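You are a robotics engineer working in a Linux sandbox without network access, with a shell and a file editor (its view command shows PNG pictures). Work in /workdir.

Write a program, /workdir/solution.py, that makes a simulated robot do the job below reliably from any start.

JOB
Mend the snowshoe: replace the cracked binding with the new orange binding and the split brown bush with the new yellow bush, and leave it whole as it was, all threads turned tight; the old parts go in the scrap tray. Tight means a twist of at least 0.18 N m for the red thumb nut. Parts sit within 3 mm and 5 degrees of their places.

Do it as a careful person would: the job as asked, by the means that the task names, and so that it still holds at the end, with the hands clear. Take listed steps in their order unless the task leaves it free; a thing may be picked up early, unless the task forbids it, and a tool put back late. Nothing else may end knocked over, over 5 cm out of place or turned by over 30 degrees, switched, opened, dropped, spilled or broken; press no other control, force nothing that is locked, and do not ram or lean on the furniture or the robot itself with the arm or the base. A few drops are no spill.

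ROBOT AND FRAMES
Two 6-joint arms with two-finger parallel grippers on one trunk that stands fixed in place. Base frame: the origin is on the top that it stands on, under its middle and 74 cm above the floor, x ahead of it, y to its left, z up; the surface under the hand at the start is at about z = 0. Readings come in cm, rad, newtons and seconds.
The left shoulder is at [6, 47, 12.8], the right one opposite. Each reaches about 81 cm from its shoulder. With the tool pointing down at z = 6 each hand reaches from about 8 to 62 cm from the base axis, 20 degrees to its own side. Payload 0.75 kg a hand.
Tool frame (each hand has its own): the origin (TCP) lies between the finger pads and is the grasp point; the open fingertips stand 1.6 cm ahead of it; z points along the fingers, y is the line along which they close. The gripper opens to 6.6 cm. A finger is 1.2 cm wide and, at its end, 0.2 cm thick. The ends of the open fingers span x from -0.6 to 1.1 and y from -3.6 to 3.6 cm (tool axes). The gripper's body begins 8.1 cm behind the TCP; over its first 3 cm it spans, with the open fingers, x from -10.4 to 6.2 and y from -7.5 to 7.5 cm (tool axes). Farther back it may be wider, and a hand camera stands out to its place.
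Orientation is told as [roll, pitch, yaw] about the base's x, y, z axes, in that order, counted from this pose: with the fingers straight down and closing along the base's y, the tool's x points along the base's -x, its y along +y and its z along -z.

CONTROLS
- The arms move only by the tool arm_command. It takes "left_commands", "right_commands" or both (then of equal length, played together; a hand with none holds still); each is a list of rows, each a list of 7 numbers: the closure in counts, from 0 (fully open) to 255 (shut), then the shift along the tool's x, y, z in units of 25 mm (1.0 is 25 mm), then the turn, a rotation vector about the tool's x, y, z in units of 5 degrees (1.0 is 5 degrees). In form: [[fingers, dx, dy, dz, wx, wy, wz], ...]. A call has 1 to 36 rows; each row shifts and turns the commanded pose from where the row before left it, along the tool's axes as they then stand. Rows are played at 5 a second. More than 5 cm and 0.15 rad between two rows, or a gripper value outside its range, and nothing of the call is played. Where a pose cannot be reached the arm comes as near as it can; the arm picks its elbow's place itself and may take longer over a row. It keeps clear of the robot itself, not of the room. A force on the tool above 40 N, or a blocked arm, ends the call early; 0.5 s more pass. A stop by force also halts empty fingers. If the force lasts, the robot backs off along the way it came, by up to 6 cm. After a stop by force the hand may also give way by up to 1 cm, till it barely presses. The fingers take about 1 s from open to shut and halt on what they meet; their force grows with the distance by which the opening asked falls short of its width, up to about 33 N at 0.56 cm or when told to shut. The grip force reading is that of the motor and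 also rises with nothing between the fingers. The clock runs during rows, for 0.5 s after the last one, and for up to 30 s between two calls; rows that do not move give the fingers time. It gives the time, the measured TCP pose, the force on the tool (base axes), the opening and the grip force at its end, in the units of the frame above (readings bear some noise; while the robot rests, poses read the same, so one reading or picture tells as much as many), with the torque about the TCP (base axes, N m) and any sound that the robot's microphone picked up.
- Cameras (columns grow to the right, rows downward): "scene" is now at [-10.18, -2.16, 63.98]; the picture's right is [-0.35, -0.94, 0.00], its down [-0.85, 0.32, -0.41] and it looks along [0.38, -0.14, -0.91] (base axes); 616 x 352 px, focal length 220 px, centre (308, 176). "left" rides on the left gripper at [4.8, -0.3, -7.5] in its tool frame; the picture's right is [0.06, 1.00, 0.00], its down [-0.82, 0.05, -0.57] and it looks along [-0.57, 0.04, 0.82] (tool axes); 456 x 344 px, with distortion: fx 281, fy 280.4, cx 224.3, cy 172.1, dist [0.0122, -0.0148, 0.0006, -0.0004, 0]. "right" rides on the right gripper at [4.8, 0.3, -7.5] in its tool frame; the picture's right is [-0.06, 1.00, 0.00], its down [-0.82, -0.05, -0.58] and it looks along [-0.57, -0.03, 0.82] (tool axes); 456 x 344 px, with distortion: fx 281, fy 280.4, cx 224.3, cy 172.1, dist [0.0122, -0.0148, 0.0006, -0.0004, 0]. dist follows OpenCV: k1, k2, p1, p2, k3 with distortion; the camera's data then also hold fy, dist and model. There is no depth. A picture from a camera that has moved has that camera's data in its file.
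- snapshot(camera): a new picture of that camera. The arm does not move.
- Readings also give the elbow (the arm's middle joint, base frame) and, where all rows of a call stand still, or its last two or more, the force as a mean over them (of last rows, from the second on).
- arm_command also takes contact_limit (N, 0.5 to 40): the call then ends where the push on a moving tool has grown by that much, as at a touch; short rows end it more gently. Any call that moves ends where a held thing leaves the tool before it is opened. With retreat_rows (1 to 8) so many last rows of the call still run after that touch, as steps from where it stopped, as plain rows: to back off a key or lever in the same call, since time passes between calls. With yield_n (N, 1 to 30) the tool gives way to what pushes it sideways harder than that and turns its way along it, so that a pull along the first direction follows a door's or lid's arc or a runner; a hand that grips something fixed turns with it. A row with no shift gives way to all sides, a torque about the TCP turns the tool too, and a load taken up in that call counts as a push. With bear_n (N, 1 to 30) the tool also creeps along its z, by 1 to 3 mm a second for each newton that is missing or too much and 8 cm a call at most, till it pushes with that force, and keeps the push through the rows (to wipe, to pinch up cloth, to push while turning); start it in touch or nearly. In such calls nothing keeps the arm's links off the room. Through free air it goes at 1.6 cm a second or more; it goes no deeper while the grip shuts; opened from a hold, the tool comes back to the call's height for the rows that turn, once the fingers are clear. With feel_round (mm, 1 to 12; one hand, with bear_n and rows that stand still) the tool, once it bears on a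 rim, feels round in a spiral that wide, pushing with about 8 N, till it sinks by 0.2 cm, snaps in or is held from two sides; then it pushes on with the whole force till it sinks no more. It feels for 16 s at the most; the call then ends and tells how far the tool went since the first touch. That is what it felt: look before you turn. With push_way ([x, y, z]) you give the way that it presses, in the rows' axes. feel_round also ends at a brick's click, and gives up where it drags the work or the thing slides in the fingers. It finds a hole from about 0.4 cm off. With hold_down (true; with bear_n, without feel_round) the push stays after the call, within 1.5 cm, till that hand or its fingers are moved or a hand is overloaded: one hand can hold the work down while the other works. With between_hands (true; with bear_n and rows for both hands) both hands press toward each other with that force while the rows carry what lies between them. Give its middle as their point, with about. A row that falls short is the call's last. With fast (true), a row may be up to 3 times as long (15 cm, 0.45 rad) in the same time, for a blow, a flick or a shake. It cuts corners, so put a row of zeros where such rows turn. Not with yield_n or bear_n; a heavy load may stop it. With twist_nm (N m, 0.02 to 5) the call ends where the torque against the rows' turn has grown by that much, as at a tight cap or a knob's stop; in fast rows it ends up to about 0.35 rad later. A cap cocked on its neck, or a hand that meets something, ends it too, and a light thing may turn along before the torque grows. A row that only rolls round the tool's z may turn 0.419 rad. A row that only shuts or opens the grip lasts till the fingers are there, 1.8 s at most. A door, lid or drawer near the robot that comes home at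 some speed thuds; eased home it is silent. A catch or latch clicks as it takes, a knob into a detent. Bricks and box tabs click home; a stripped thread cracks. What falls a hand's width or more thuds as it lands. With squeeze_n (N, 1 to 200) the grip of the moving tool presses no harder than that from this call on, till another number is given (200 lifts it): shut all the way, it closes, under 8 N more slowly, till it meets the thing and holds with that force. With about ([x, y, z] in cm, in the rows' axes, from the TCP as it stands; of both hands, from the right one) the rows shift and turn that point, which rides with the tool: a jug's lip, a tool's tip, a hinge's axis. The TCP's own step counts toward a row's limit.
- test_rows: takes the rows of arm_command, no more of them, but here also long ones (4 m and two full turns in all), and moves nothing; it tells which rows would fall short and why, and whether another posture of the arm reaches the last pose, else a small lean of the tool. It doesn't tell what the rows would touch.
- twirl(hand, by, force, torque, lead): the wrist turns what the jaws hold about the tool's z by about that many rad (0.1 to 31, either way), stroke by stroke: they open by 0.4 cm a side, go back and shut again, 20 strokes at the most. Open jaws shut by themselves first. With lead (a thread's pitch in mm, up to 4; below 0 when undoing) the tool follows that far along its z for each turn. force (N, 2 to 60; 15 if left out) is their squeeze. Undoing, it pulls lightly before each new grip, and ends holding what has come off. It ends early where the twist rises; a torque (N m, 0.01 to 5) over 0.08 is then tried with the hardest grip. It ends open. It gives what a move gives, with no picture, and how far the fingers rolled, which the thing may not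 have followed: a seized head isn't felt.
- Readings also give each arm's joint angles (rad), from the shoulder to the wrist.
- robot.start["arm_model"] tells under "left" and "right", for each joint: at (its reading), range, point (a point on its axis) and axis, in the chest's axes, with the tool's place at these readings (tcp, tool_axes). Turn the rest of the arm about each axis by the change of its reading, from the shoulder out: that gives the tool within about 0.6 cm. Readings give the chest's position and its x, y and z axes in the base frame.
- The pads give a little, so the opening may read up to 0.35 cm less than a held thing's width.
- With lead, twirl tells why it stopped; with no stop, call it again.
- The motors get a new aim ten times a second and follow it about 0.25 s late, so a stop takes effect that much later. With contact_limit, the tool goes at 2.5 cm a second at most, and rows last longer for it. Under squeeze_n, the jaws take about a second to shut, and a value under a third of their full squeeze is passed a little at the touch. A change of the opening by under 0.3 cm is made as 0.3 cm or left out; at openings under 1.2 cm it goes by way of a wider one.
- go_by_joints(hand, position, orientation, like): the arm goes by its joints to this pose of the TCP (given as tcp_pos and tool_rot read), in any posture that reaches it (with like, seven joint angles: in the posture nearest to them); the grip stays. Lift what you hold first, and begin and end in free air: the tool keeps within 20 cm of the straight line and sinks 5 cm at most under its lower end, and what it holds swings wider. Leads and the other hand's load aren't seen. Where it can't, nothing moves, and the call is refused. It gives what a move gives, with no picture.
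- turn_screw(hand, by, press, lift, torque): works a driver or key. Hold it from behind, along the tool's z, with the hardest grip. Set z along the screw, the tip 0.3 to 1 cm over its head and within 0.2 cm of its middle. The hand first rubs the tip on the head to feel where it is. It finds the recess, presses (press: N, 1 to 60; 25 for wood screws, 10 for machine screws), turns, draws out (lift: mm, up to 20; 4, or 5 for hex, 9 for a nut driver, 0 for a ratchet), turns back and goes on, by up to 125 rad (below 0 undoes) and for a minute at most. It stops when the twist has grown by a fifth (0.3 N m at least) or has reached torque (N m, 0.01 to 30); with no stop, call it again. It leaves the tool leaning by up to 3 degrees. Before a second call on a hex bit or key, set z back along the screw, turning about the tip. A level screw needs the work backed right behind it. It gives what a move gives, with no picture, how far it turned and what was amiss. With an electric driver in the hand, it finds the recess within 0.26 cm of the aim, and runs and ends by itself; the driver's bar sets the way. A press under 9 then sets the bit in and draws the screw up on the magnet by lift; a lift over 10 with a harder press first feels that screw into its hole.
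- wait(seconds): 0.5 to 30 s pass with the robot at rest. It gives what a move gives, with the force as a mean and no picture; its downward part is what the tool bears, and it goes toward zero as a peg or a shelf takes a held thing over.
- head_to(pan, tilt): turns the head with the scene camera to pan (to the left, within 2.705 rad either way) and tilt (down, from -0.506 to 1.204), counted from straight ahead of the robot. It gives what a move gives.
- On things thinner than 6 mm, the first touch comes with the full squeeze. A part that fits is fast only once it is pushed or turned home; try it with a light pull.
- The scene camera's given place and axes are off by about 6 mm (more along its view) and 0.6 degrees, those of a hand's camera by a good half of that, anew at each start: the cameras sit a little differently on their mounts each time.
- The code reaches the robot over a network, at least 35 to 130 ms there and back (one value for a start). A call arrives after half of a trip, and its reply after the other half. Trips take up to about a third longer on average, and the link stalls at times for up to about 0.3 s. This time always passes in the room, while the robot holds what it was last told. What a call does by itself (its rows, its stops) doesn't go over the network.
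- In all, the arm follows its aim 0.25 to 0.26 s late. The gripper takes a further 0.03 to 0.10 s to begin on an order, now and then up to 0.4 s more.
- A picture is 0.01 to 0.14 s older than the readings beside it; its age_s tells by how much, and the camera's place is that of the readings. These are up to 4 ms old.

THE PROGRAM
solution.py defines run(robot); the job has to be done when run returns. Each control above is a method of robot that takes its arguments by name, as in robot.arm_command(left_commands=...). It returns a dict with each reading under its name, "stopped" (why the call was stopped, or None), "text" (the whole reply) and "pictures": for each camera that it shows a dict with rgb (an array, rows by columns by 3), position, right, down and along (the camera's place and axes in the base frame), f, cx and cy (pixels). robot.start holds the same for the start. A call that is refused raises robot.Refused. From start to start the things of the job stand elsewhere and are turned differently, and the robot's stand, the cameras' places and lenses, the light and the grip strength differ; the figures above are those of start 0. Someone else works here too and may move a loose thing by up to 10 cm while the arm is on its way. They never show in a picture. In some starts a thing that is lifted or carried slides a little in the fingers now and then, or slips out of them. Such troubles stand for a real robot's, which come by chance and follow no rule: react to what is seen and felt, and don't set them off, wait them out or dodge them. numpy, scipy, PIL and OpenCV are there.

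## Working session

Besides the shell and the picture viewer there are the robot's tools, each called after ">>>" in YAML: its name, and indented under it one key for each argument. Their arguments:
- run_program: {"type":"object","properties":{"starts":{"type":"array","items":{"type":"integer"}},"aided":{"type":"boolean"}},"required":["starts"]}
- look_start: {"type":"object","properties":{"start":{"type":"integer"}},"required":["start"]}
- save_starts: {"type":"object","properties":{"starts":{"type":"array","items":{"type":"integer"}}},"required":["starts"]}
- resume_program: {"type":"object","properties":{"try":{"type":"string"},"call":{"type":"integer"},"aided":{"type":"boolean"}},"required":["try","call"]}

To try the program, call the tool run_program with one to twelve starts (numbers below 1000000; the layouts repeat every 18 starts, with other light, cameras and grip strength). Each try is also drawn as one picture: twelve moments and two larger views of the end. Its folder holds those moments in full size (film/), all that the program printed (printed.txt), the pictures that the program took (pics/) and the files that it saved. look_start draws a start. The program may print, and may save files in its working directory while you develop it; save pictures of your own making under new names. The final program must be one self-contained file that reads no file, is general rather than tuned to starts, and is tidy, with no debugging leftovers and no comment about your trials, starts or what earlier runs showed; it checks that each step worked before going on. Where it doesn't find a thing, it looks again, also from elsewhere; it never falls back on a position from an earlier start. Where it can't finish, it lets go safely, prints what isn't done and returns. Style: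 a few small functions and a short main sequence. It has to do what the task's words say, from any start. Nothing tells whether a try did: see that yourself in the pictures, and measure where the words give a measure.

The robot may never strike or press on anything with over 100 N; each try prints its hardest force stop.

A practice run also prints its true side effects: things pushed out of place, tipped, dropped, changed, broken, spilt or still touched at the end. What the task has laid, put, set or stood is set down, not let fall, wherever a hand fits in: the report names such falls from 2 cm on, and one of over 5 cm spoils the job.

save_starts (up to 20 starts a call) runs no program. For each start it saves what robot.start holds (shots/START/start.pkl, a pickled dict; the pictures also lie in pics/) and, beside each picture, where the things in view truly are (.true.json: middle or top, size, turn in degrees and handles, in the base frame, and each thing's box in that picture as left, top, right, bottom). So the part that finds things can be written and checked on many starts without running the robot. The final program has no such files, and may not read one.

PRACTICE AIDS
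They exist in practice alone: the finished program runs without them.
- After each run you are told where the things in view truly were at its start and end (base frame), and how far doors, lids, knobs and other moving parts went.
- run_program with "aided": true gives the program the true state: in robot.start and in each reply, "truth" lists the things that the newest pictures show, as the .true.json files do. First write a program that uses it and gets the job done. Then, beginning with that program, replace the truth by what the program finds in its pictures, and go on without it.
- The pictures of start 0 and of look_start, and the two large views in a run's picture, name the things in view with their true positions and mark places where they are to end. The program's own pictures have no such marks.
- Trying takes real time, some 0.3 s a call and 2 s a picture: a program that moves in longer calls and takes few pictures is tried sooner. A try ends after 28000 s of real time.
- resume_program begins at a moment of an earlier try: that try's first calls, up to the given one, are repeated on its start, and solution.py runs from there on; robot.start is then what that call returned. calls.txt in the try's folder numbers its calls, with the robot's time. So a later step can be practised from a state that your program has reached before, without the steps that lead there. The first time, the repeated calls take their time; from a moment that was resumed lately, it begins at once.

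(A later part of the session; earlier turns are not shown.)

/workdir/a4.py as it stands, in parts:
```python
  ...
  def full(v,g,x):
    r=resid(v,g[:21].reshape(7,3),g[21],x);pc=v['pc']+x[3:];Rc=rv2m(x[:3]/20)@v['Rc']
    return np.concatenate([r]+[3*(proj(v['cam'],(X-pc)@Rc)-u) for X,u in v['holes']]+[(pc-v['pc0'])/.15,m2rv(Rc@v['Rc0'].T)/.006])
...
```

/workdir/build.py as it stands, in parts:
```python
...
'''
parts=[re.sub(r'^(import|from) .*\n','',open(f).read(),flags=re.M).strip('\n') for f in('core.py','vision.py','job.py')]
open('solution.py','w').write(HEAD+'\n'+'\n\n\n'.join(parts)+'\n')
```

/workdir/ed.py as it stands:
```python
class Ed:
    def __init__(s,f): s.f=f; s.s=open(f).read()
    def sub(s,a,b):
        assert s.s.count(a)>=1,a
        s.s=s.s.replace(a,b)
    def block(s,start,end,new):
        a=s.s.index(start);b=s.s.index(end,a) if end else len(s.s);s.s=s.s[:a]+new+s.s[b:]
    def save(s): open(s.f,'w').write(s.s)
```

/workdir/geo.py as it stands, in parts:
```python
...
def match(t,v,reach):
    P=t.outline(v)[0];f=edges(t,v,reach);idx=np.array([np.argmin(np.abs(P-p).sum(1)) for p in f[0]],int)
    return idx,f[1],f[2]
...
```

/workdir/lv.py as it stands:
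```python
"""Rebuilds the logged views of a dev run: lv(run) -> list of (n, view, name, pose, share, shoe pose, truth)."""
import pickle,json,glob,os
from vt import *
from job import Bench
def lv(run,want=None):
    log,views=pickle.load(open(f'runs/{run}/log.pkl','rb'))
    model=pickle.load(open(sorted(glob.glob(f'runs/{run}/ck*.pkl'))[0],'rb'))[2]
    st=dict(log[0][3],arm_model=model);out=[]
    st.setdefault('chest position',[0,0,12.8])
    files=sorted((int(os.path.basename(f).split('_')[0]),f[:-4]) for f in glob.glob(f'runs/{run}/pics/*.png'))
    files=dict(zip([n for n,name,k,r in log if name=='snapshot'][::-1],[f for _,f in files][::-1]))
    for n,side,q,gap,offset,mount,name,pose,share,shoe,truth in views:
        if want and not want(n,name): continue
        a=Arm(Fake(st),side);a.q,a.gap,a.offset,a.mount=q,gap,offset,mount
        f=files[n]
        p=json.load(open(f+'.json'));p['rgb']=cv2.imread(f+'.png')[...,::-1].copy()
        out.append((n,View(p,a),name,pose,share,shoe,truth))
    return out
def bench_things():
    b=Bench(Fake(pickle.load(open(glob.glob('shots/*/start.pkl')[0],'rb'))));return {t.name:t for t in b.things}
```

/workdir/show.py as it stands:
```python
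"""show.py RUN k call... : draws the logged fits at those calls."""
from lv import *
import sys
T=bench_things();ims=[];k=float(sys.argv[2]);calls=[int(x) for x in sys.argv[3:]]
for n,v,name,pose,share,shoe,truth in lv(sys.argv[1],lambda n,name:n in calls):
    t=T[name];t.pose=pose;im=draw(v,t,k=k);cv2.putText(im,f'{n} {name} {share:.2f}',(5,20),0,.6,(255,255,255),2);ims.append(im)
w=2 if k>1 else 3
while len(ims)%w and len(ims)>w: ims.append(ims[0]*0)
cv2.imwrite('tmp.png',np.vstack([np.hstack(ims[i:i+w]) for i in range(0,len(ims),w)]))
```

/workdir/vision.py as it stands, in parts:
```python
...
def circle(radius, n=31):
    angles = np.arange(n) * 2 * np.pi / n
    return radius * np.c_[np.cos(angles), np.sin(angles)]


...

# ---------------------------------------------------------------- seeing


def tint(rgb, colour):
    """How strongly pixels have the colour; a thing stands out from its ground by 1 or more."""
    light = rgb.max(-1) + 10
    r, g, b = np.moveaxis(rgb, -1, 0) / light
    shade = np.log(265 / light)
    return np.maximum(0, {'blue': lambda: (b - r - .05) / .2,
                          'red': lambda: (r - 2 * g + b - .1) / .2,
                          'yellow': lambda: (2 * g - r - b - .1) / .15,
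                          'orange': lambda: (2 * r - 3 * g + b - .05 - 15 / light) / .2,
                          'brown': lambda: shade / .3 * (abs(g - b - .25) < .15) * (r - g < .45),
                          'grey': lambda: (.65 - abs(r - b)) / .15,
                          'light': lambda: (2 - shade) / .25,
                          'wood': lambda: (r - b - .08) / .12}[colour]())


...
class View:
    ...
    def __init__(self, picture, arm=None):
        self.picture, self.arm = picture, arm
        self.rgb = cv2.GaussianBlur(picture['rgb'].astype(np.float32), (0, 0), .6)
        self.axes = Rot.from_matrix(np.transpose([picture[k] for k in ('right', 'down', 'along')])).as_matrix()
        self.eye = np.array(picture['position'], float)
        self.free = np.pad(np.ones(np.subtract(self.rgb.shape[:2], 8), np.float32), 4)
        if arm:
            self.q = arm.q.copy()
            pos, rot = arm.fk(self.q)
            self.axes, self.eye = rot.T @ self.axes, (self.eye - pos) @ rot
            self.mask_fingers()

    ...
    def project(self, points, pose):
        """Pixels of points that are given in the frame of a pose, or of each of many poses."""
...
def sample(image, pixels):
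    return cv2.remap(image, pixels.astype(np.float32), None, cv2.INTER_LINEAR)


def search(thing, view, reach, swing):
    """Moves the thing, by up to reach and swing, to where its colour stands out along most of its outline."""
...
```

```bash
cd /workdir && cat > stress.py <<'E'
"""Refits logged views under extra colour casts: stress.py RUNPREFIX name"""
from lv import *
import sys,re,collections,vision
from multiprocessing import Pool
T=bench_things()
CASTS={'none':(1,1,1,0),'blue':(.92,1,1.08,0),'warm':(1.08,1,.92,0),'green':(.97,1.04,.97,0),'pink':(1.03,.96,1.03,0),'dark':(.65,.65,.65,0),'bright':(1.3,1.3,1.3,0),'haze':(.9,.9,.9,20)}
def context(run):
    """call number -> innermost logged function"""
    out={};stack={}
    for l in open(f'runs/{run}/log.txt'):
        m=re.match(r'\s*(\d+) +[\d.]+ ( *)(\w+) ?(.*)',l)
        if not m: continue
        d=len(m[2])
        if m[3]=='fit': out[int(m[1])]=stack.get(d-2,'?')
        elif m[3] not in('mv','roll','shut','search','adjust','raised'): stack[d]=m[3]
    return out
def one(run):
    C=context(run);res=[];seen=collections.Counter()
    for n,v,name,pose,share,shoe,truth in lv(run,lambda n,name:re.search(sys.argv[2],name) and C[n]!='calibrate'):
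        key=(name,C[n],v.arm.side[0],'hi' if pose[2]>1.2 else 'lo');seen[key]+=1
        if seen[key]>2 or (share<.1 and name!='split bush'): continue
        t=T[name];rgb=v.rgb.copy();row=[]
        for c in CASTS.values():
            v.rgb=np.clip(rgb*np.float32(c[:3])+c[3],0,255).astype(np.float32);t.pose=pose+[.15,-.15,0,0,0,0]
            s=fit(t,[v],[.5,.5,.1,0,0,.03*(not t.round)]);row.append((s,np.linalg.norm((t.pose-pose)[:2])))
        res.append((key,run,n,np.array(row)))
    return res
if __name__=='__main__':
    R=sum(Pool(2).map(one,[d[5:] for p in sys.argv[1].split(',') for d in sorted(glob.glob(f'runs/{p}*'))]),[])
    print(' '*40,*[f'{c:9s}' for c in CASTS])
    for key in sorted({r[0] for r in R}):
        X=[r for r in R if r[0]==key];A=np.array([r[3] for r in X]);w=X[A[:,:,0].min(1).argmin()]
        print(f'{" ".join(key):32s}{len(X):3d} {np.median(A[:,0,0]):.2f}',*[f'{a:.2f}/{10*b:<4.1f}' for a,b in zip(A[:,:,0].min(0),A[:,:,1].max(0))],w[1][9:],w[2])
E
time python3 stress.py 031 . 
```

```text
                                         none      blue      warm      green     pink      dark      bright    haze     
cracked binding find l lo        10 0.46 0.39/0.3  0.15/3.0  0.42/1.3  0.40/0.7  0.39/0.3  0.40/1.3  0.39/1.3  0.40/2.0  124 275
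cracked binding grasp l hi        3 0.17 0.17/1.5  0.14/0.6  0.17/1.6  0.17/1.5  0.17/1.5  0.17/1.5  0.17/1.5  0.17/1.5  112 242
cracked binding grasp l lo        9 0.28 0.19/2.1  0.06/2.0  0.18/1.1  0.18/2.0  0.18/2.1  0.18/2.0  0.18/0.3  0.18/2.1  124 279
cracked binding grasp r hi        9 0.18 0.16/1.9  0.05/2.6  0.16/1.9  0.16/1.9  0.16/1.9  0.16/1.9  0.16/1.9  0.15/1.9  124 260
new bush find r lo               22 0.90 0.62/0.1  0.60/0.1  0.58/0.2  0.58/0.1  0.36/0.2  0.62/0.1  0.31/1.3  0.56/0.1  121 63
new bush grasp r lo              10 0.92 0.71/0.1  0.87/0.2  0.56/0.2  0.89/0.1  0.51/0.2  0.71/0.0  0.71/0.2  0.71/0.1  114 340
new bush mount r hi              10 0.72 0.58/0.2  0.64/0.2  0.40/1.5  0.67/0.2  0.27/1.7  0.58/0.2  0.64/0.2  0.56/0.2  114 357
new bush slip_on r hi            20 0.72 0.36/0.3  0.69/0.2  0.31/0.5  0.71/0.2  0.31/0.5  0.36/0.2  0.40/0.2  0.33/0.2  114 347
nut find r lo                    20 1.00 0.98/0.3  0.96/0.2  0.98/0.2  0.84/0.3  0.98/0.3  0.98/0.3  0.98/0.3  0.98/0.3  142 484
nut grasp r hi                   23 0.98 0.91/0.3  0.89/0.3  0.93/0.3  0.91/0.2  0.91/0.3  0.91/0.2  0.91/0.3  0.89/0.3  115 137
nut grasp r lo                   20 1.00 0.91/0.1  0.87/0.1  0.87/0.1  0.76/0.1  0.96/0.1  0.91/0.0  0.76/0.1  0.87/0.0  121 531
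nut mount r hi                   20 0.96 0.87/0.1  0.89/0.1  0.87/0.1  0.87/0.1  0.87/0.1  0.84/0.1  0.87/0.2  0.87/0.0  149 521
nut slip_on r hi                 20 0.74 0.69/0.1  0.69/0.1  0.67/0.2  0.64/0.1  0.69/0.2  0.64/0.1  0.69/0.1  0.69/0.1  113 406
nut tighten r hi                 20 0.91 0.87/0.2  0.84/0.1  0.87/0.1  0.78/0.1  0.87/0.2  0.78/0.2  0.84/0.2  0.82/0.2  114 433
nut unscrew r hi                 24 0.91 0.82/0.1  0.80/0.1  0.80/0.1  0.76/0.3  0.84/0.1  0.73/0.2  0.82/0.1  0.82/0.2  124 51
orange binding find r lo         22 0.62 0.49/0.2  0.53/0.6  0.48/0.6  0.50/0.3  0.49/0.6  0.48/0.4  0.49/1.0  0.49/0.2  114 39
orange binding grasp l hi         1 0.27 0.27/0.2  0.26/0.7  0.31/0.5  0.27/1.1  0.28/0.3  0.29/0.7  0.26/1.2  0.27/0.5  115 661
orange binding grasp r lo        10 0.34 0.29/0.4  0.30/0.5  0.29/0.3  0.28/0.4  0.27/0.8  0.27/0.6  0.25/0.5  0.27/0.9  142 307
orange binding mount r hi        10 0.38 0.22/0.2  0.22/0.2  0.18/0.3  0.21/0.2  0.20/0.1  0.24/0.1  0.09/1.0  0.23/0.1  121 361
orange binding slip_on r hi      20 0.28 0.21/2.6  0.15/1.3  0.17/0.8  0.13/3.0  0.20/0.1  0.17/0.3  0.09/3.2  0.18/0.2  121 343
scrap tray find l lo             20 0.48 0.39/0.5  0.06/4.3  0.42/0.6  0.41/0.4  0.40/0.4  0.39/0.5  0.39/2.5  0.39/0.5  124 252
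snowshoe sight_shoe l lo          6 0.25 0.22/0.1  0.28/0.1  0.20/0.5  0.23/0.1  0.23/0.1  0.22/0.2  0.23/0.1  0.21/0.1  115 65
snowshoe sight_shoe r lo         24 0.29 0.25/0.1  0.28/0.1  0.21/0.3  0.24/0.1  0.25/0.1  0.24/0.1  0.25/0.1  0.24/0.2  111 63
snowshoe slip_on r lo             9 0.12 0.10/0.1  0.11/0.7  0.10/0.1  0.10/0.1  0.10/0.1  0.10/0.1  0.10/0.1  0.10/0.1  127 357
sound bush find r lo             10 0.94 0.76/0.1  0.96/0.1  0.67/0.2  0.93/0.1  0.60/0.1  0.76/0.1  0.49/0.2  0.69/0.1  121 400
sound bush grasp r hi            11 0.89 0.71/0.2  0.78/0.2  0.38/0.2  0.80/0.2  0.24/0.2  0.73/0.2  0.76/0.2  0.71/0.2  114 202
sound bush grasp r lo            10 0.97 0.78/0.1  0.98/0.2  0.67/0.2  0.96/0.2  0.56/0.1  0.78/0.1  0.42/0.2  0.71/0.1  121 404
sound bush mount r hi            10 0.64 0.60/0.1  0.60/3.0  0.40/2.7  0.64/0.3  0.36/3.0  0.58/0.1  0.62/0.2  0.60/0.1  114 386
sound bush slip_on r hi          20 0.61 0.42/0.7  0.49/0.2  0.38/0.7  0.49/0.2  0.31/0.7  0.44/0.7  0.44/0.7  0.44/0.7  114 380
split bush find l lo              9 0.96 0.67/0.2  0.87/0.3  0.51/0.2  0.91/0.3  0.51/0.3  0.69/0.3  0.49/0.3  0.62/0.3  121 263
split bush grasp l hi             1 0.67 0.67/0.0  0.62/0.1  0.49/0.0  0.53/0.0  0.58/0.1  0.67/0.0  0.64/0.0  0.64/0.1  112 217
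split bush grasp l lo             9 0.98 0.87/0.0  0.84/0.0  0.89/0.0  0.91/0.0  0.73/0.0  0.82/0.0  0.62/0.1  0.84/0.0  121 267
split bush grasp r hi            11 0.62 0.11/0.2  0.07/8.0  0.13/0.6  0.11/0.3  0.07/7.7  0.09/7.8  0.11/0.2  0.07/8.0  114 221
real	1m19.403s
user	2m30.045s
sys	0m2.850s
```

```bash
cd /workdir && python3 - <<'E'
from ed import Ed
e=Ed('vision.py')
e.sub('''def tint(rgb, colour):''','''def balanced(rgb):
    """Takes the colour cast out of a picture, going by the wood in it."""
    pixels = rgb[::4, ::4].reshape(-1, 3)
    pixels = pixels[(pixels[:, 0] > 70) & (pixels[:, 0] < 250)]
    hues = pixels / pixels[:, :1]
    hues = hues[(abs(hues - WOOD) < [1, .15, .22]).all(1)]
    return rgb * np.float32(WOOD / np.median(hues, axis=0)) if len(hues) > 200 else rgb


def tint(rgb, colour):''')
e.sub("# ---------------------------------------------------------------- seeing\n\n","# ---------------------------------------------------------------- seeing\n\nWOOD = np.array([1, .78, .48])\n\n")
e.sub("self.rgb = cv2.GaussianBlur(picture['rgb'].astype(np.float32), (0, 0), .6)","self.rgb = balanced(cv2.GaussianBlur(picture['rgb'].astype(np.float32), (0, 0), .6))")
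e.sub("shade / .3 * (abs(g - b - .25) < .15) * (r - g < .45)","shade / .3 * (r - b > .2) * (g - b < .42) * (r - g < .45)")
e.sub("(.65 - abs(r - b)) / .15","(.72 - abs(r - b + .07)) / .15")
e.save()
e=Ed('stress.py')
e.sub("rgb=v.rgb.copy()","rgb=cv2.GaussianBlur(v.picture['rgb'].astype(np.float32),(0,0),.6)")
e.sub("v.rgb=np.clip(rgb*np.float32(c[:3])+c[3],0,255).astype(np.float32)","v.rgb=balanced(np.clip(rgb*np.float32(c[:3])+c[3],0,255).astype(np.float32))")
e.save()
E
time python3 stress.py 031 . 
```

```text
                                         none      blue      warm      green     pink      dark      bright    haze     
cracked binding find l lo        10 0.45 0.40/2.0  0.41/2.0  0.40/2.2  0.41/2.0  0.40/2.1  0.42/1.8  0.27/1.4  0.44/1.8  121 304
cracked binding grasp l hi        3 0.17 0.17/1.5  0.17/1.5  0.17/1.5  0.17/1.5  0.17/1.5  0.15/1.8  0.17/1.4  0.17/1.5  115 54
cracked binding grasp l lo        9 0.29 0.18/2.1  0.18/2.1  0.18/2.1  0.18/2.1  0.19/2.1  0.18/2.1  0.18/2.0  0.18/1.1  124 279
cracked binding grasp r hi        9 0.18 0.16/1.9  0.16/1.9  0.16/1.9  0.16/1.9  0.16/1.9  0.16/1.9  0.16/1.9  0.16/1.9  132 263
new bush find r lo               22 0.92 0.62/0.1  0.60/0.1  0.62/0.1  0.60/0.1  0.62/0.1  0.62/0.1  0.33/1.0  0.44/0.1  121 63
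new bush grasp r lo              10 0.98 0.80/0.1  0.78/0.1  0.76/0.1  0.76/0.1  0.76/0.1  0.78/0.1  0.82/0.2  0.71/0.1  114 340
new bush mount r hi              10 0.78 0.62/0.2  0.62/0.2  0.67/0.2  0.62/0.2  0.62/0.5  0.62/0.2  0.69/0.4  0.62/0.2  114 357
new bush slip_on r hi            20 0.76 0.62/0.2  0.62/0.3  0.62/0.2  0.62/0.2  0.62/0.2  0.60/0.2  0.64/0.2  0.47/0.1  114 351
nut find r lo                    20 1.00 0.98/0.3  0.98/0.2  0.98/0.2  0.98/0.3  0.98/0.2  0.98/0.3  0.93/0.3  0.98/0.2  121 430
nut grasp r hi                   23 0.96 0.91/0.2  0.91/0.2  0.91/0.2  0.91/0.3  0.89/0.3  0.93/0.2  0.91/0.2  0.91/0.2  114 183
nut grasp r lo                   20 0.98 0.89/0.0  0.89/0.0  0.84/0.1  0.89/0.0  0.89/0.0  0.89/0.0  0.71/0.1  0.82/0.1  121 531
nut mount r hi                   20 0.96 0.87/0.1  0.84/0.0  0.87/0.0  0.87/0.1  0.87/0.1  0.87/0.1  0.82/0.2  0.87/0.1  121 452
nut slip_on r hi                 20 0.73 0.69/0.1  0.69/0.1  0.69/0.1  0.67/0.1  0.69/0.1  0.64/0.1  0.69/0.1  0.64/0.1  113 406
nut tighten r hi                 20 0.89 0.78/0.2  0.80/0.2  0.82/0.1  0.78/0.1  0.82/0.1  0.76/0.2  0.69/0.2  0.69/0.2  121 472
nut unscrew r hi                 24 0.88 0.78/0.1  0.80/0.2  0.80/0.1  0.78/0.2  0.78/0.2  0.69/0.2  0.80/0.1  0.73/0.2  124 51
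orange binding find r lo         22 0.62 0.52/0.5  0.50/0.3  0.50/0.5  0.50/0.5  0.50/0.3  0.50/0.5  0.42/1.1  0.49/0.5  121 65
orange binding grasp l hi         1 0.25 0.25/0.9  0.23/1.2  0.27/0.5  0.26/1.1  0.27/0.5  0.25/1.3  0.26/1.2  0.25/1.3  115 661
orange binding grasp r lo        10 0.34 0.29/0.5  0.30/0.4  0.30/0.4  0.29/0.3  0.28/0.4  0.27/0.5  0.21/0.5  0.27/0.9  142 307
orange binding mount r hi        10 0.38 0.22/0.2  0.22/0.2  0.15/0.3  0.21/0.2  0.20/0.1  0.22/0.1  0.09/0.9  0.23/0.1  121 361
orange binding slip_on r hi      20 0.28 0.14/1.3  0.10/2.9  0.11/2.9  0.11/3.3  0.13/3.0  0.14/3.3  0.06/3.6  0.12/3.6  121 343
scrap tray find l lo             20 0.45 0.41/2.5  0.40/2.5  0.40/2.5  0.39/2.1  0.41/2.4  0.41/2.5  0.39/2.4  0.42/0.5  113 236
snowshoe sight_shoe l lo          6 0.27 0.23/0.1  0.24/0.1  0.24/0.1  0.25/0.1  0.23/0.1  0.24/0.1  0.26/0.1  0.19/0.1  115 65
snowshoe sight_shoe r lo         24 0.29 0.25/0.1  0.25/0.1  0.26/0.1  0.25/0.1  0.25/0.1  0.25/0.1  0.26/0.1  0.21/0.3  156 45
snowshoe slip_on r lo             9 0.12 0.10/0.1  0.10/0.1  0.10/0.1  0.10/0.1  0.10/0.1  0.10/0.1  0.10/0.1  0.09/0.1  115 391
sound bush find r lo             10 0.97 0.89/0.1  0.89/0.1  0.89/0.1  0.89/0.1  0.89/0.1  0.89/0.1  0.47/0.3  0.78/0.1  121 400
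sound bush grasp r hi            11 0.89 0.82/0.2  0.82/0.2  0.80/0.2  0.82/0.2  0.82/0.2  0.82/0.2  0.82/0.2  0.80/0.2  132 202
sound bush grasp r lo            10 1.00 0.87/0.2  0.87/0.2  0.82/0.2  0.87/0.2  0.87/0.2  0.82/0.1  0.51/0.2  0.82/0.1  121 404
sound bush mount r hi            10 0.64 0.60/3.0  0.60/3.0  0.62/0.3  0.60/3.0  0.60/3.0  0.60/3.0  0.64/0.3  0.62/0.1  127 396
sound bush slip_on r hi          20 0.69 0.51/0.7  0.51/0.7  0.51/0.7  0.51/0.7  0.51/0.7  0.49/0.7  0.51/0.7  0.49/0.7  114 380
split bush find l lo              9 0.96 0.67/0.3  0.87/0.2  0.62/0.2  0.78/0.3  0.64/0.3  0.69/0.2  0.56/0.3  0.62/0.2  121 263
split bush grasp l hi             1 0.69 0.69/0.0  0.69/0.0  0.69/0.0  0.69/0.0  0.69/0.0  0.69/0.1  0.71/0.0  0.51/0.0  112 217
split bush grasp l lo             9 0.98 0.91/0.0  0.91/0.0  0.91/0.0  0.91/0.0  0.91/0.0  0.84/0.0  0.60/0.1  0.84/0.0  121 267
split bush grasp r hi            11 0.69 0.16/0.8  0.18/0.7  0.16/0.8  0.18/0.7  0.16/0.8  0.18/0.7  0.16/0.7  0.18/0.9  156 225
real	1m35.989s
user	3m4.515s
sys	0m2.068s
```

```bash
cd /workdir && cat > t10.py <<'E'
from lv import *
T=bench_things()
for d in sorted(glob.glob('runs/031_*')):
    L=lv(d[5:],lambda n,name:name=='split bush')
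    for n,v,name,pose,share,shoe,truth in L[-1:] if '156' in d else L[:1]+L[-1:]:
        o=[]
        for r,z in((.8,1.2),(1.3,1.2)):
            px=v.project(np.c_[circle(r),np.full(31,z)][[-3,-2,-1,0,1,2,3]] if pose[2]>1 and v.arm.side=='right' else np.c_[circle(r*(1 if r<1 else 1.5)),np.full(31,z)],pose*[1,1,1,0,0,0]);c=np.median(sample(v.rgb,px[None])[0],0);l=c.max()+10
            o.append(f'{c.round()} r-b {(c[0]-c[2])/l:.2f} g-b {(c[1]-c[2])/l:.2f} r-g {(c[0]-c[1])/l:.2f}')
        print(d[14:],v.arm.side[0],round(pose[2]),*o)
E
python3 t10.py; python3 show.py 031_start121 2 343 361
```

```text
112 l 2 [113.  85.  60.] r-b 0.43 g-b 0.21 r-g 0.22 [135. 119.  78.] r-b 0.40 g-b 0.29 r-g 0.11
112 l 2 [113.  85.  60.] r-b 0.43 g-b 0.21 r-g 0.22 [135. 119.  78.] r-b 0.40 g-b 0.29 r-g 0.11
113 r 3 [93. 76. 56.] r-b 0.36 g-b 0.19 r-g 0.16 [119. 122. 115.] r-b 0.03 g-b 0.05 r-g -0.02
113 l 0 [103.  78.  58.] r-b 0.40 g-b 0.18 r-g 0.22 [155. 119.  73.] r-b 0.50 g-b 0.28 r-g 0.22
114 r 2 [96. 73. 54.] r-b 0.40 g-b 0.18 r-g 0.22 [123. 123. 114.] r-b 0.06 g-b 0.07 r-g -0.00
114 l 0 [112.  87.  66.] r-b 0.38 g-b 0.18 r-g 0.20 [169. 128.  80.] r-b 0.50 g-b 0.27 r-g 0.23
115 r 3 [93. 71. 50.] r-b 0.41 g-b 0.20 r-g 0.21 [112. 113. 107.] r-b 0.04 g-b 0.05 r-g -0.01
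115 l 0 [129.  94.  68.] r-b 0.44 g-b 0.19 r-g 0.25 [170. 128.  77.] r-b 0.52 g-b 0.28 r-g 0.23
121 r 2 [154. 116.  84.] r-b 0.43 g-b 0.20 r-g 0.23 [191. 192. 173.] r-b 0.09 g-b 0.10 r-g -0.01
121 l 0 [190. 150. 111.] r-b 0.39 g-b 0.19 r-g 0.20 [254. 215. 139.] r-b 0.44 g-b 0.29 r-g 0.15
124 r 3 [84. 66. 49.] r-b 0.37 g-b 0.18 r-g 0.19 [104. 106.  99.] r-b 0.04 g-b 0.06 r-g -0.02
124 l 0 [124.  95.  73.] r-b 0.38 g-b 0.17 r-g 0.21 [189. 149.  92.] r-b 0.49 g-b 0.29 r-g 0.20
127 r 2 [106.  89.  63.] r-b 0.37 g-b 0.22 r-g 0.15 [146. 147. 141.] r-b 0.03 g-b 0.04 r-g -0.01
127 l 0 [114.  85.  62.] r-b 0.42 g-b 0.18 r-g 0.24 [166. 129.  75.] r-b 0.52 g-b 0.30 r-g 0.21
132 r 2 [80. 60. 45.] r-b 0.39 g-b 0.17 r-g 0.22 [111. 115. 111.] r-b -0.00 g-b 0.03 r-g -0.03
132 l 0 [104.  77.  57.] r-b 0.41 g-b 0.18 r-g 0.23 [162. 122.  72.] r-b 0.52 g-b 0.29 r-g 0.23
142 r 2 [98. 76. 57.] r-b 0.38 g-b 0.18 r-g 0.21 [125. 127. 119.] r-b 0.04 g-b 0.06 r-g -0.02
142 l 0 [107.  80.  58.] r-b 0.42 g-b 0.19 r-g 0.23 [151. 118.  73.] r-b 0.49 g-b 0.28 r-g 0.21
149 r 3 [70. 55. 40.] r-b 0.37 g-b 0.19 r-g 0.18 [92. 94. 90.] r-b 0.02 g-b 0.04 r-g -0.02
149 l 0 [96. 73. 56.] r-b 0.38 g-b 0.17 r-g 0.21 [149. 114.  70.] r-b 0.50 g-b 0.27 r-g 0.22
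156 r 3 [80. 63. 45.] r-b 0.38 g-b 0.20 r-g 0.19 [102. 103.  98.] r-b 0.04 g-b 0.04 r-g -0.00
```

View /workdir/tmp.png

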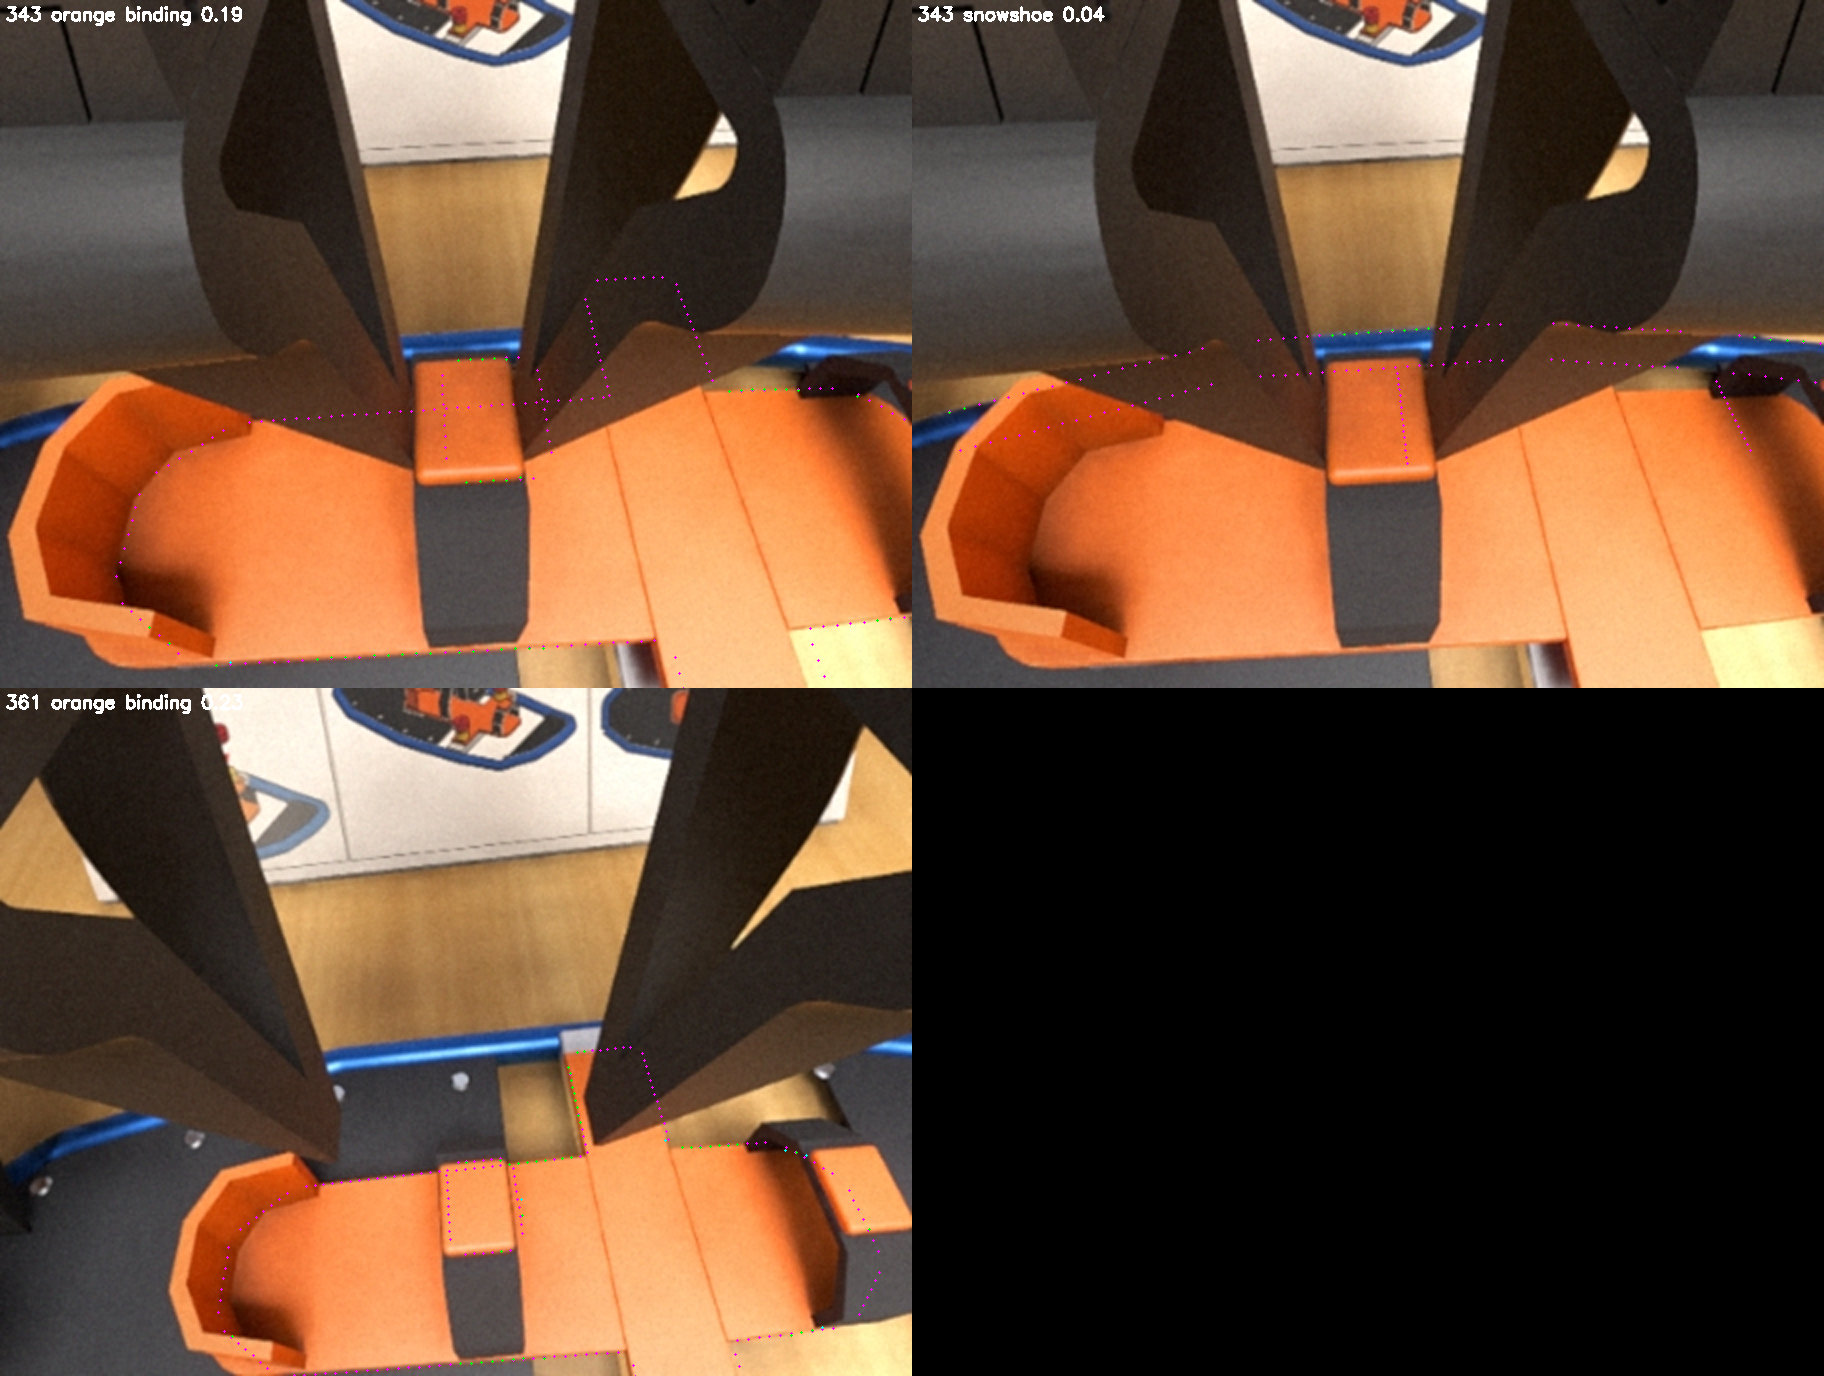

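```bash
cd /workdir && wc -l core.py vision.py job.py dev.py && cat core.py
```

```text
  175 core.py
  261 vision.py
  619 job.py
   98 dev.py
 1153 total
import numpy as np
from scipy.spatial.transform import Rotation as Rot

DOWN = np.diag([-1., 1, -1])
LINK_TO_TOOL = np.array([[0., 0, 1], [0, 1, 0], [-1, 0, 0]])
UP = np.array([0., 0, 1])


def turn(vector):
    return Rot.from_rotvec(vector).as_matrix()


def turn_of(matrix):
    return Rot.from_matrix(matrix).as_rotvec()


def facing(yaw, pitch=0.):
    return turn(UP * yaw) @ turn([0, pitch, 0]) @ DOWN


def placed(pose):
    """Axes and origin of poses [x, y, z, tilt about x, tilt about y, yaw]."""
    return turn(pose[..., 3:] * [1, 1, 0]) @ turn(pose[..., 3:] * UP), pose[..., :3]


def pose_of(rot, origin):
    tilt = np.cross(UP, rot[:, 2])
    tilt *= np.arccos(np.clip(rot[2, 2], -1, 1)) / (np.linalg.norm(tilt) + 1e-9)
    return np.r_[origin, tilt + UP * turn_of(turn(-tilt) @ rot)]


class Arm:
    def __init__(self, robot, side):
        self.robot, self.side = robot, side
        model = robot.start['arm_model'][side]
        chain = np.array([model['point'][i] for i in (1, 3, 5)] + [model['tcp']])
        self.shoulder = chain[0] + np.round(robot.start['chest position'], 1)
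        self.links = np.linalg.norm(np.diff(chain, axis=0), axis=1)
        self.offset, self.mount = np.zeros(6), np.zeros(6)
        self.closure, self.load, self.grasp, self.other = 0, None, None, None
        self.read(robot.start)
        self.aim = self.ik(self.fk(self.q)[0] + .45 * UP, DOWN)

    def fk(self, q):
        upper = Rot.from_euler('ZY', q[..., :2]).as_matrix()
        fore = upper @ turn(q[..., 2:3] * [0, 1, 0])
        hand = fore @ Rot.from_euler('XYX', q[..., 3:]).as_matrix()
        pos = self.shoulder + sum(l * r[..., 0] for l, r in zip(self.links, (upper, fore, hand)))
        return pos, hand @ LINK_TO_TOOL

    def ik(self, pos, rot):
        a, b, c = self.links
        x, y, z = pos - c * rot[:, 2] - self.shoulder
        bend = np.arccos(np.clip((x * x + y * y + z * z - a * a - b * b) / (2 * a * b), -1, 1))
        lift = -np.arctan2(z, np.hypot(x, y)) - np.arctan2(b * np.sin(bend), a + b * np.cos(bend))
        fore = Rot.from_euler('ZY', [np.arctan2(y, x), lift + bend]).as_matrix()
        wrist = Rot.from_matrix(fore.T @ rot @ LINK_TO_TOOL.T).as_euler('XYX')
        return np.r_[np.arctan2(y, x), lift, bend, wrist]

    def read(self, reply):
        self.reply = reply
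        rot = Rot.from_euler('xyz', reply[self.side + '_tool_rot']).as_matrix() @ DOWN
        self.q = self.ik(np.array(reply[self.side + '_tcp_pos']), rot)
        self.gap = reply[self.side + '_finger_gap']

    @property
    def pose(self):
        return self.fk(self.q + self.offset)

    def joints(self, pos, rot):
        """Readings that put the tool at a pose; beyond its reach the tool leans outward."""
        pos = np.array(pos, float)
        across = np.cross(pos - self.shoulder, UP)
        for lean in np.arange(0, .8, .004):
            q = self.ik(pos, turn(across * lean / np.linalg.norm(across)) @ rot) - self.offset
            if min(q[2], q[2] + self.offset[2]) > .3:
                break
        q[5] = (q[5] + np.pi) % (2 * np.pi) - np.pi
        return q

    def lead(self, q, way):
        """How far the command has to run ahead of joints that go a way, against their friction and their load."""
        fore = self.links[1] * np.cos(q[1] + q[2]) / 40
        whole = fore + self.links[0] * np.cos(q[1]) / 40
        return (way * np.array([2, 17 * whole, 11 * fore, 2.5, 4, 3]) - [0, 15 * whole, 3 * fore, 0, 0, 0]) / 1000

    def send(self, rows, **options):
        for i in range(0, len(rows), 36):
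            batch = [[self.closure, *map(float, row)] for row in rows[i:i + 36]]
            reply = self.robot.arm_command(**{self.side + '_commands': batch}, **options)
            stopped = reply['stopped'] or 'now the measured' in reply['text']
            for arm in (self, self.other):
                arm.read(reply)
                if stopped:
                    arm.aim = arm.q.copy()
            if stopped:
                return False
        return True

    def play(self, aims, rest=1, **options):
        pos, rot = self.fk(np.array([self.aim, *aims]))
        back = rot[:-1].transpose(0, 2, 1)
        shifts = np.einsum('nij,nj->ni', back, np.diff(pos, axis=0)) / 2.5
        turns = np.degrees(turn_of(back @ rot[1:])) / 5
        self.aim = aims[-1].copy()
        return self.send([*np.round(np.c_[shifts, turns], 7), *np.zeros((rest, 6))], **options)

    def line(self, goal, step):
        ends = self.fk(np.array([self.q, goal]) + self.offset)[0] - self.shoulder
        polar = np.c_[np.hypot(*ends.T[:2]), np.arctan2(ends[:, 1], ends[:, 0]), ends[:, 2]]
        length = np.linalg.norm(np.diff(polar, axis=0) * [1, polar[:, 0].max(), 1])
        d = goal - self.q
        swing = abs(d[5] - d[0]) + abs(d[3]) + abs(d[1] + d[2] + d[4])
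        path = [self.q]
        for f in np.linspace(0, 1, int(max(length / step, swing / .125)) + 2)[1:]:
            r, angle, z = polar[0] + f * (polar[1] - polar[0])
            pos = self.shoulder + [r * np.cos(angle), r * np.sin(angle), z]
            path.append(self.joints(pos, self.fk(self.q + f * d + self.offset)[1]))

    def follow(self, path, rest=2, free=True, **options):
        """Leads the joints along a path. In free air, where they end also tells where the command truly stands."""
        way, aims = np.zeros(6), []
        moving = np.ptp(path, axis=0) > 5e-4
        for before, after in zip(path, path[1:]):
            way = np.where(moving & (abs(after - before) > 5e-5), np.sign(after - before), way)
            aims += [np.where(way, q + self.lead(q, way), self.aim) for q in ([after] if aims else [before, after])]
        done = self.play(aims, rest, **options)
        if done and free:
            self.aim += .6 * abs(way) * (self.q - path[-1])
        return done

    def move(self, pos, rot, step=3., **options):
        return self.follow(self.line(self.joints(pos, rot), step), **options)

    def settle(self, pos, rot, step=.4, **options):
        """Moves to a pose, and again where it lands a little off it."""
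        for _ in range(3):
            self.move(pos, rot, step, **options)
            if self.is_at(pos) or self.pose[0][2] > pos[2] + .8:
                break

    def is_at(self, pos):
        return np.linalg.norm((self.pose[0] - pos) / [.12, .12, .25]) < 1

    def press(self, depth):
        """Aims under what the hand rests on; it pushes with some 20 N for each cm."""
        pos, rot = self.pose
        self.move(pos - depth * UP, rot, .4, free=False, rest=0)

    def relax(self):
        """Takes the strain off the joints, so that the hand neither presses nor creeps."""
        self.play([self.q + self.lead(self.q, 0)], 0)

    def roll(self, to, pace=.41, rest=1, **options):
        n = int(abs(to - self.aim[5]) / pace) + 1
        return self.play(np.linspace(self.aim, np.r_[self.aim[:5], to], n + 1)[1:], rest, **options)

    def jaws(self, closure, squeeze=200):
        self.closure = closure
        self.send(np.zeros((1, 6)), squeeze_n=squeeze)

    def hold(self, thing):
        (pos, rot), (axes, origin) = self.pose, placed(thing.pose)
        self.load, self.grasp = thing, (rot.T @ axes, (origin - pos) @ rot)

    def load_pose(self):
        pos, rot = self.pose
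        return pose_of(rot @ self.grasp[0], pos + rot @ self.grasp[1])

    def hand_for(self, pose):
        """The hand's pose that brings the held thing to a pose."""
        axes, origin = placed(pose)
        rot = axes @ self.grasp[0].T
        return origin - rot @ self.grasp[1], rot
```

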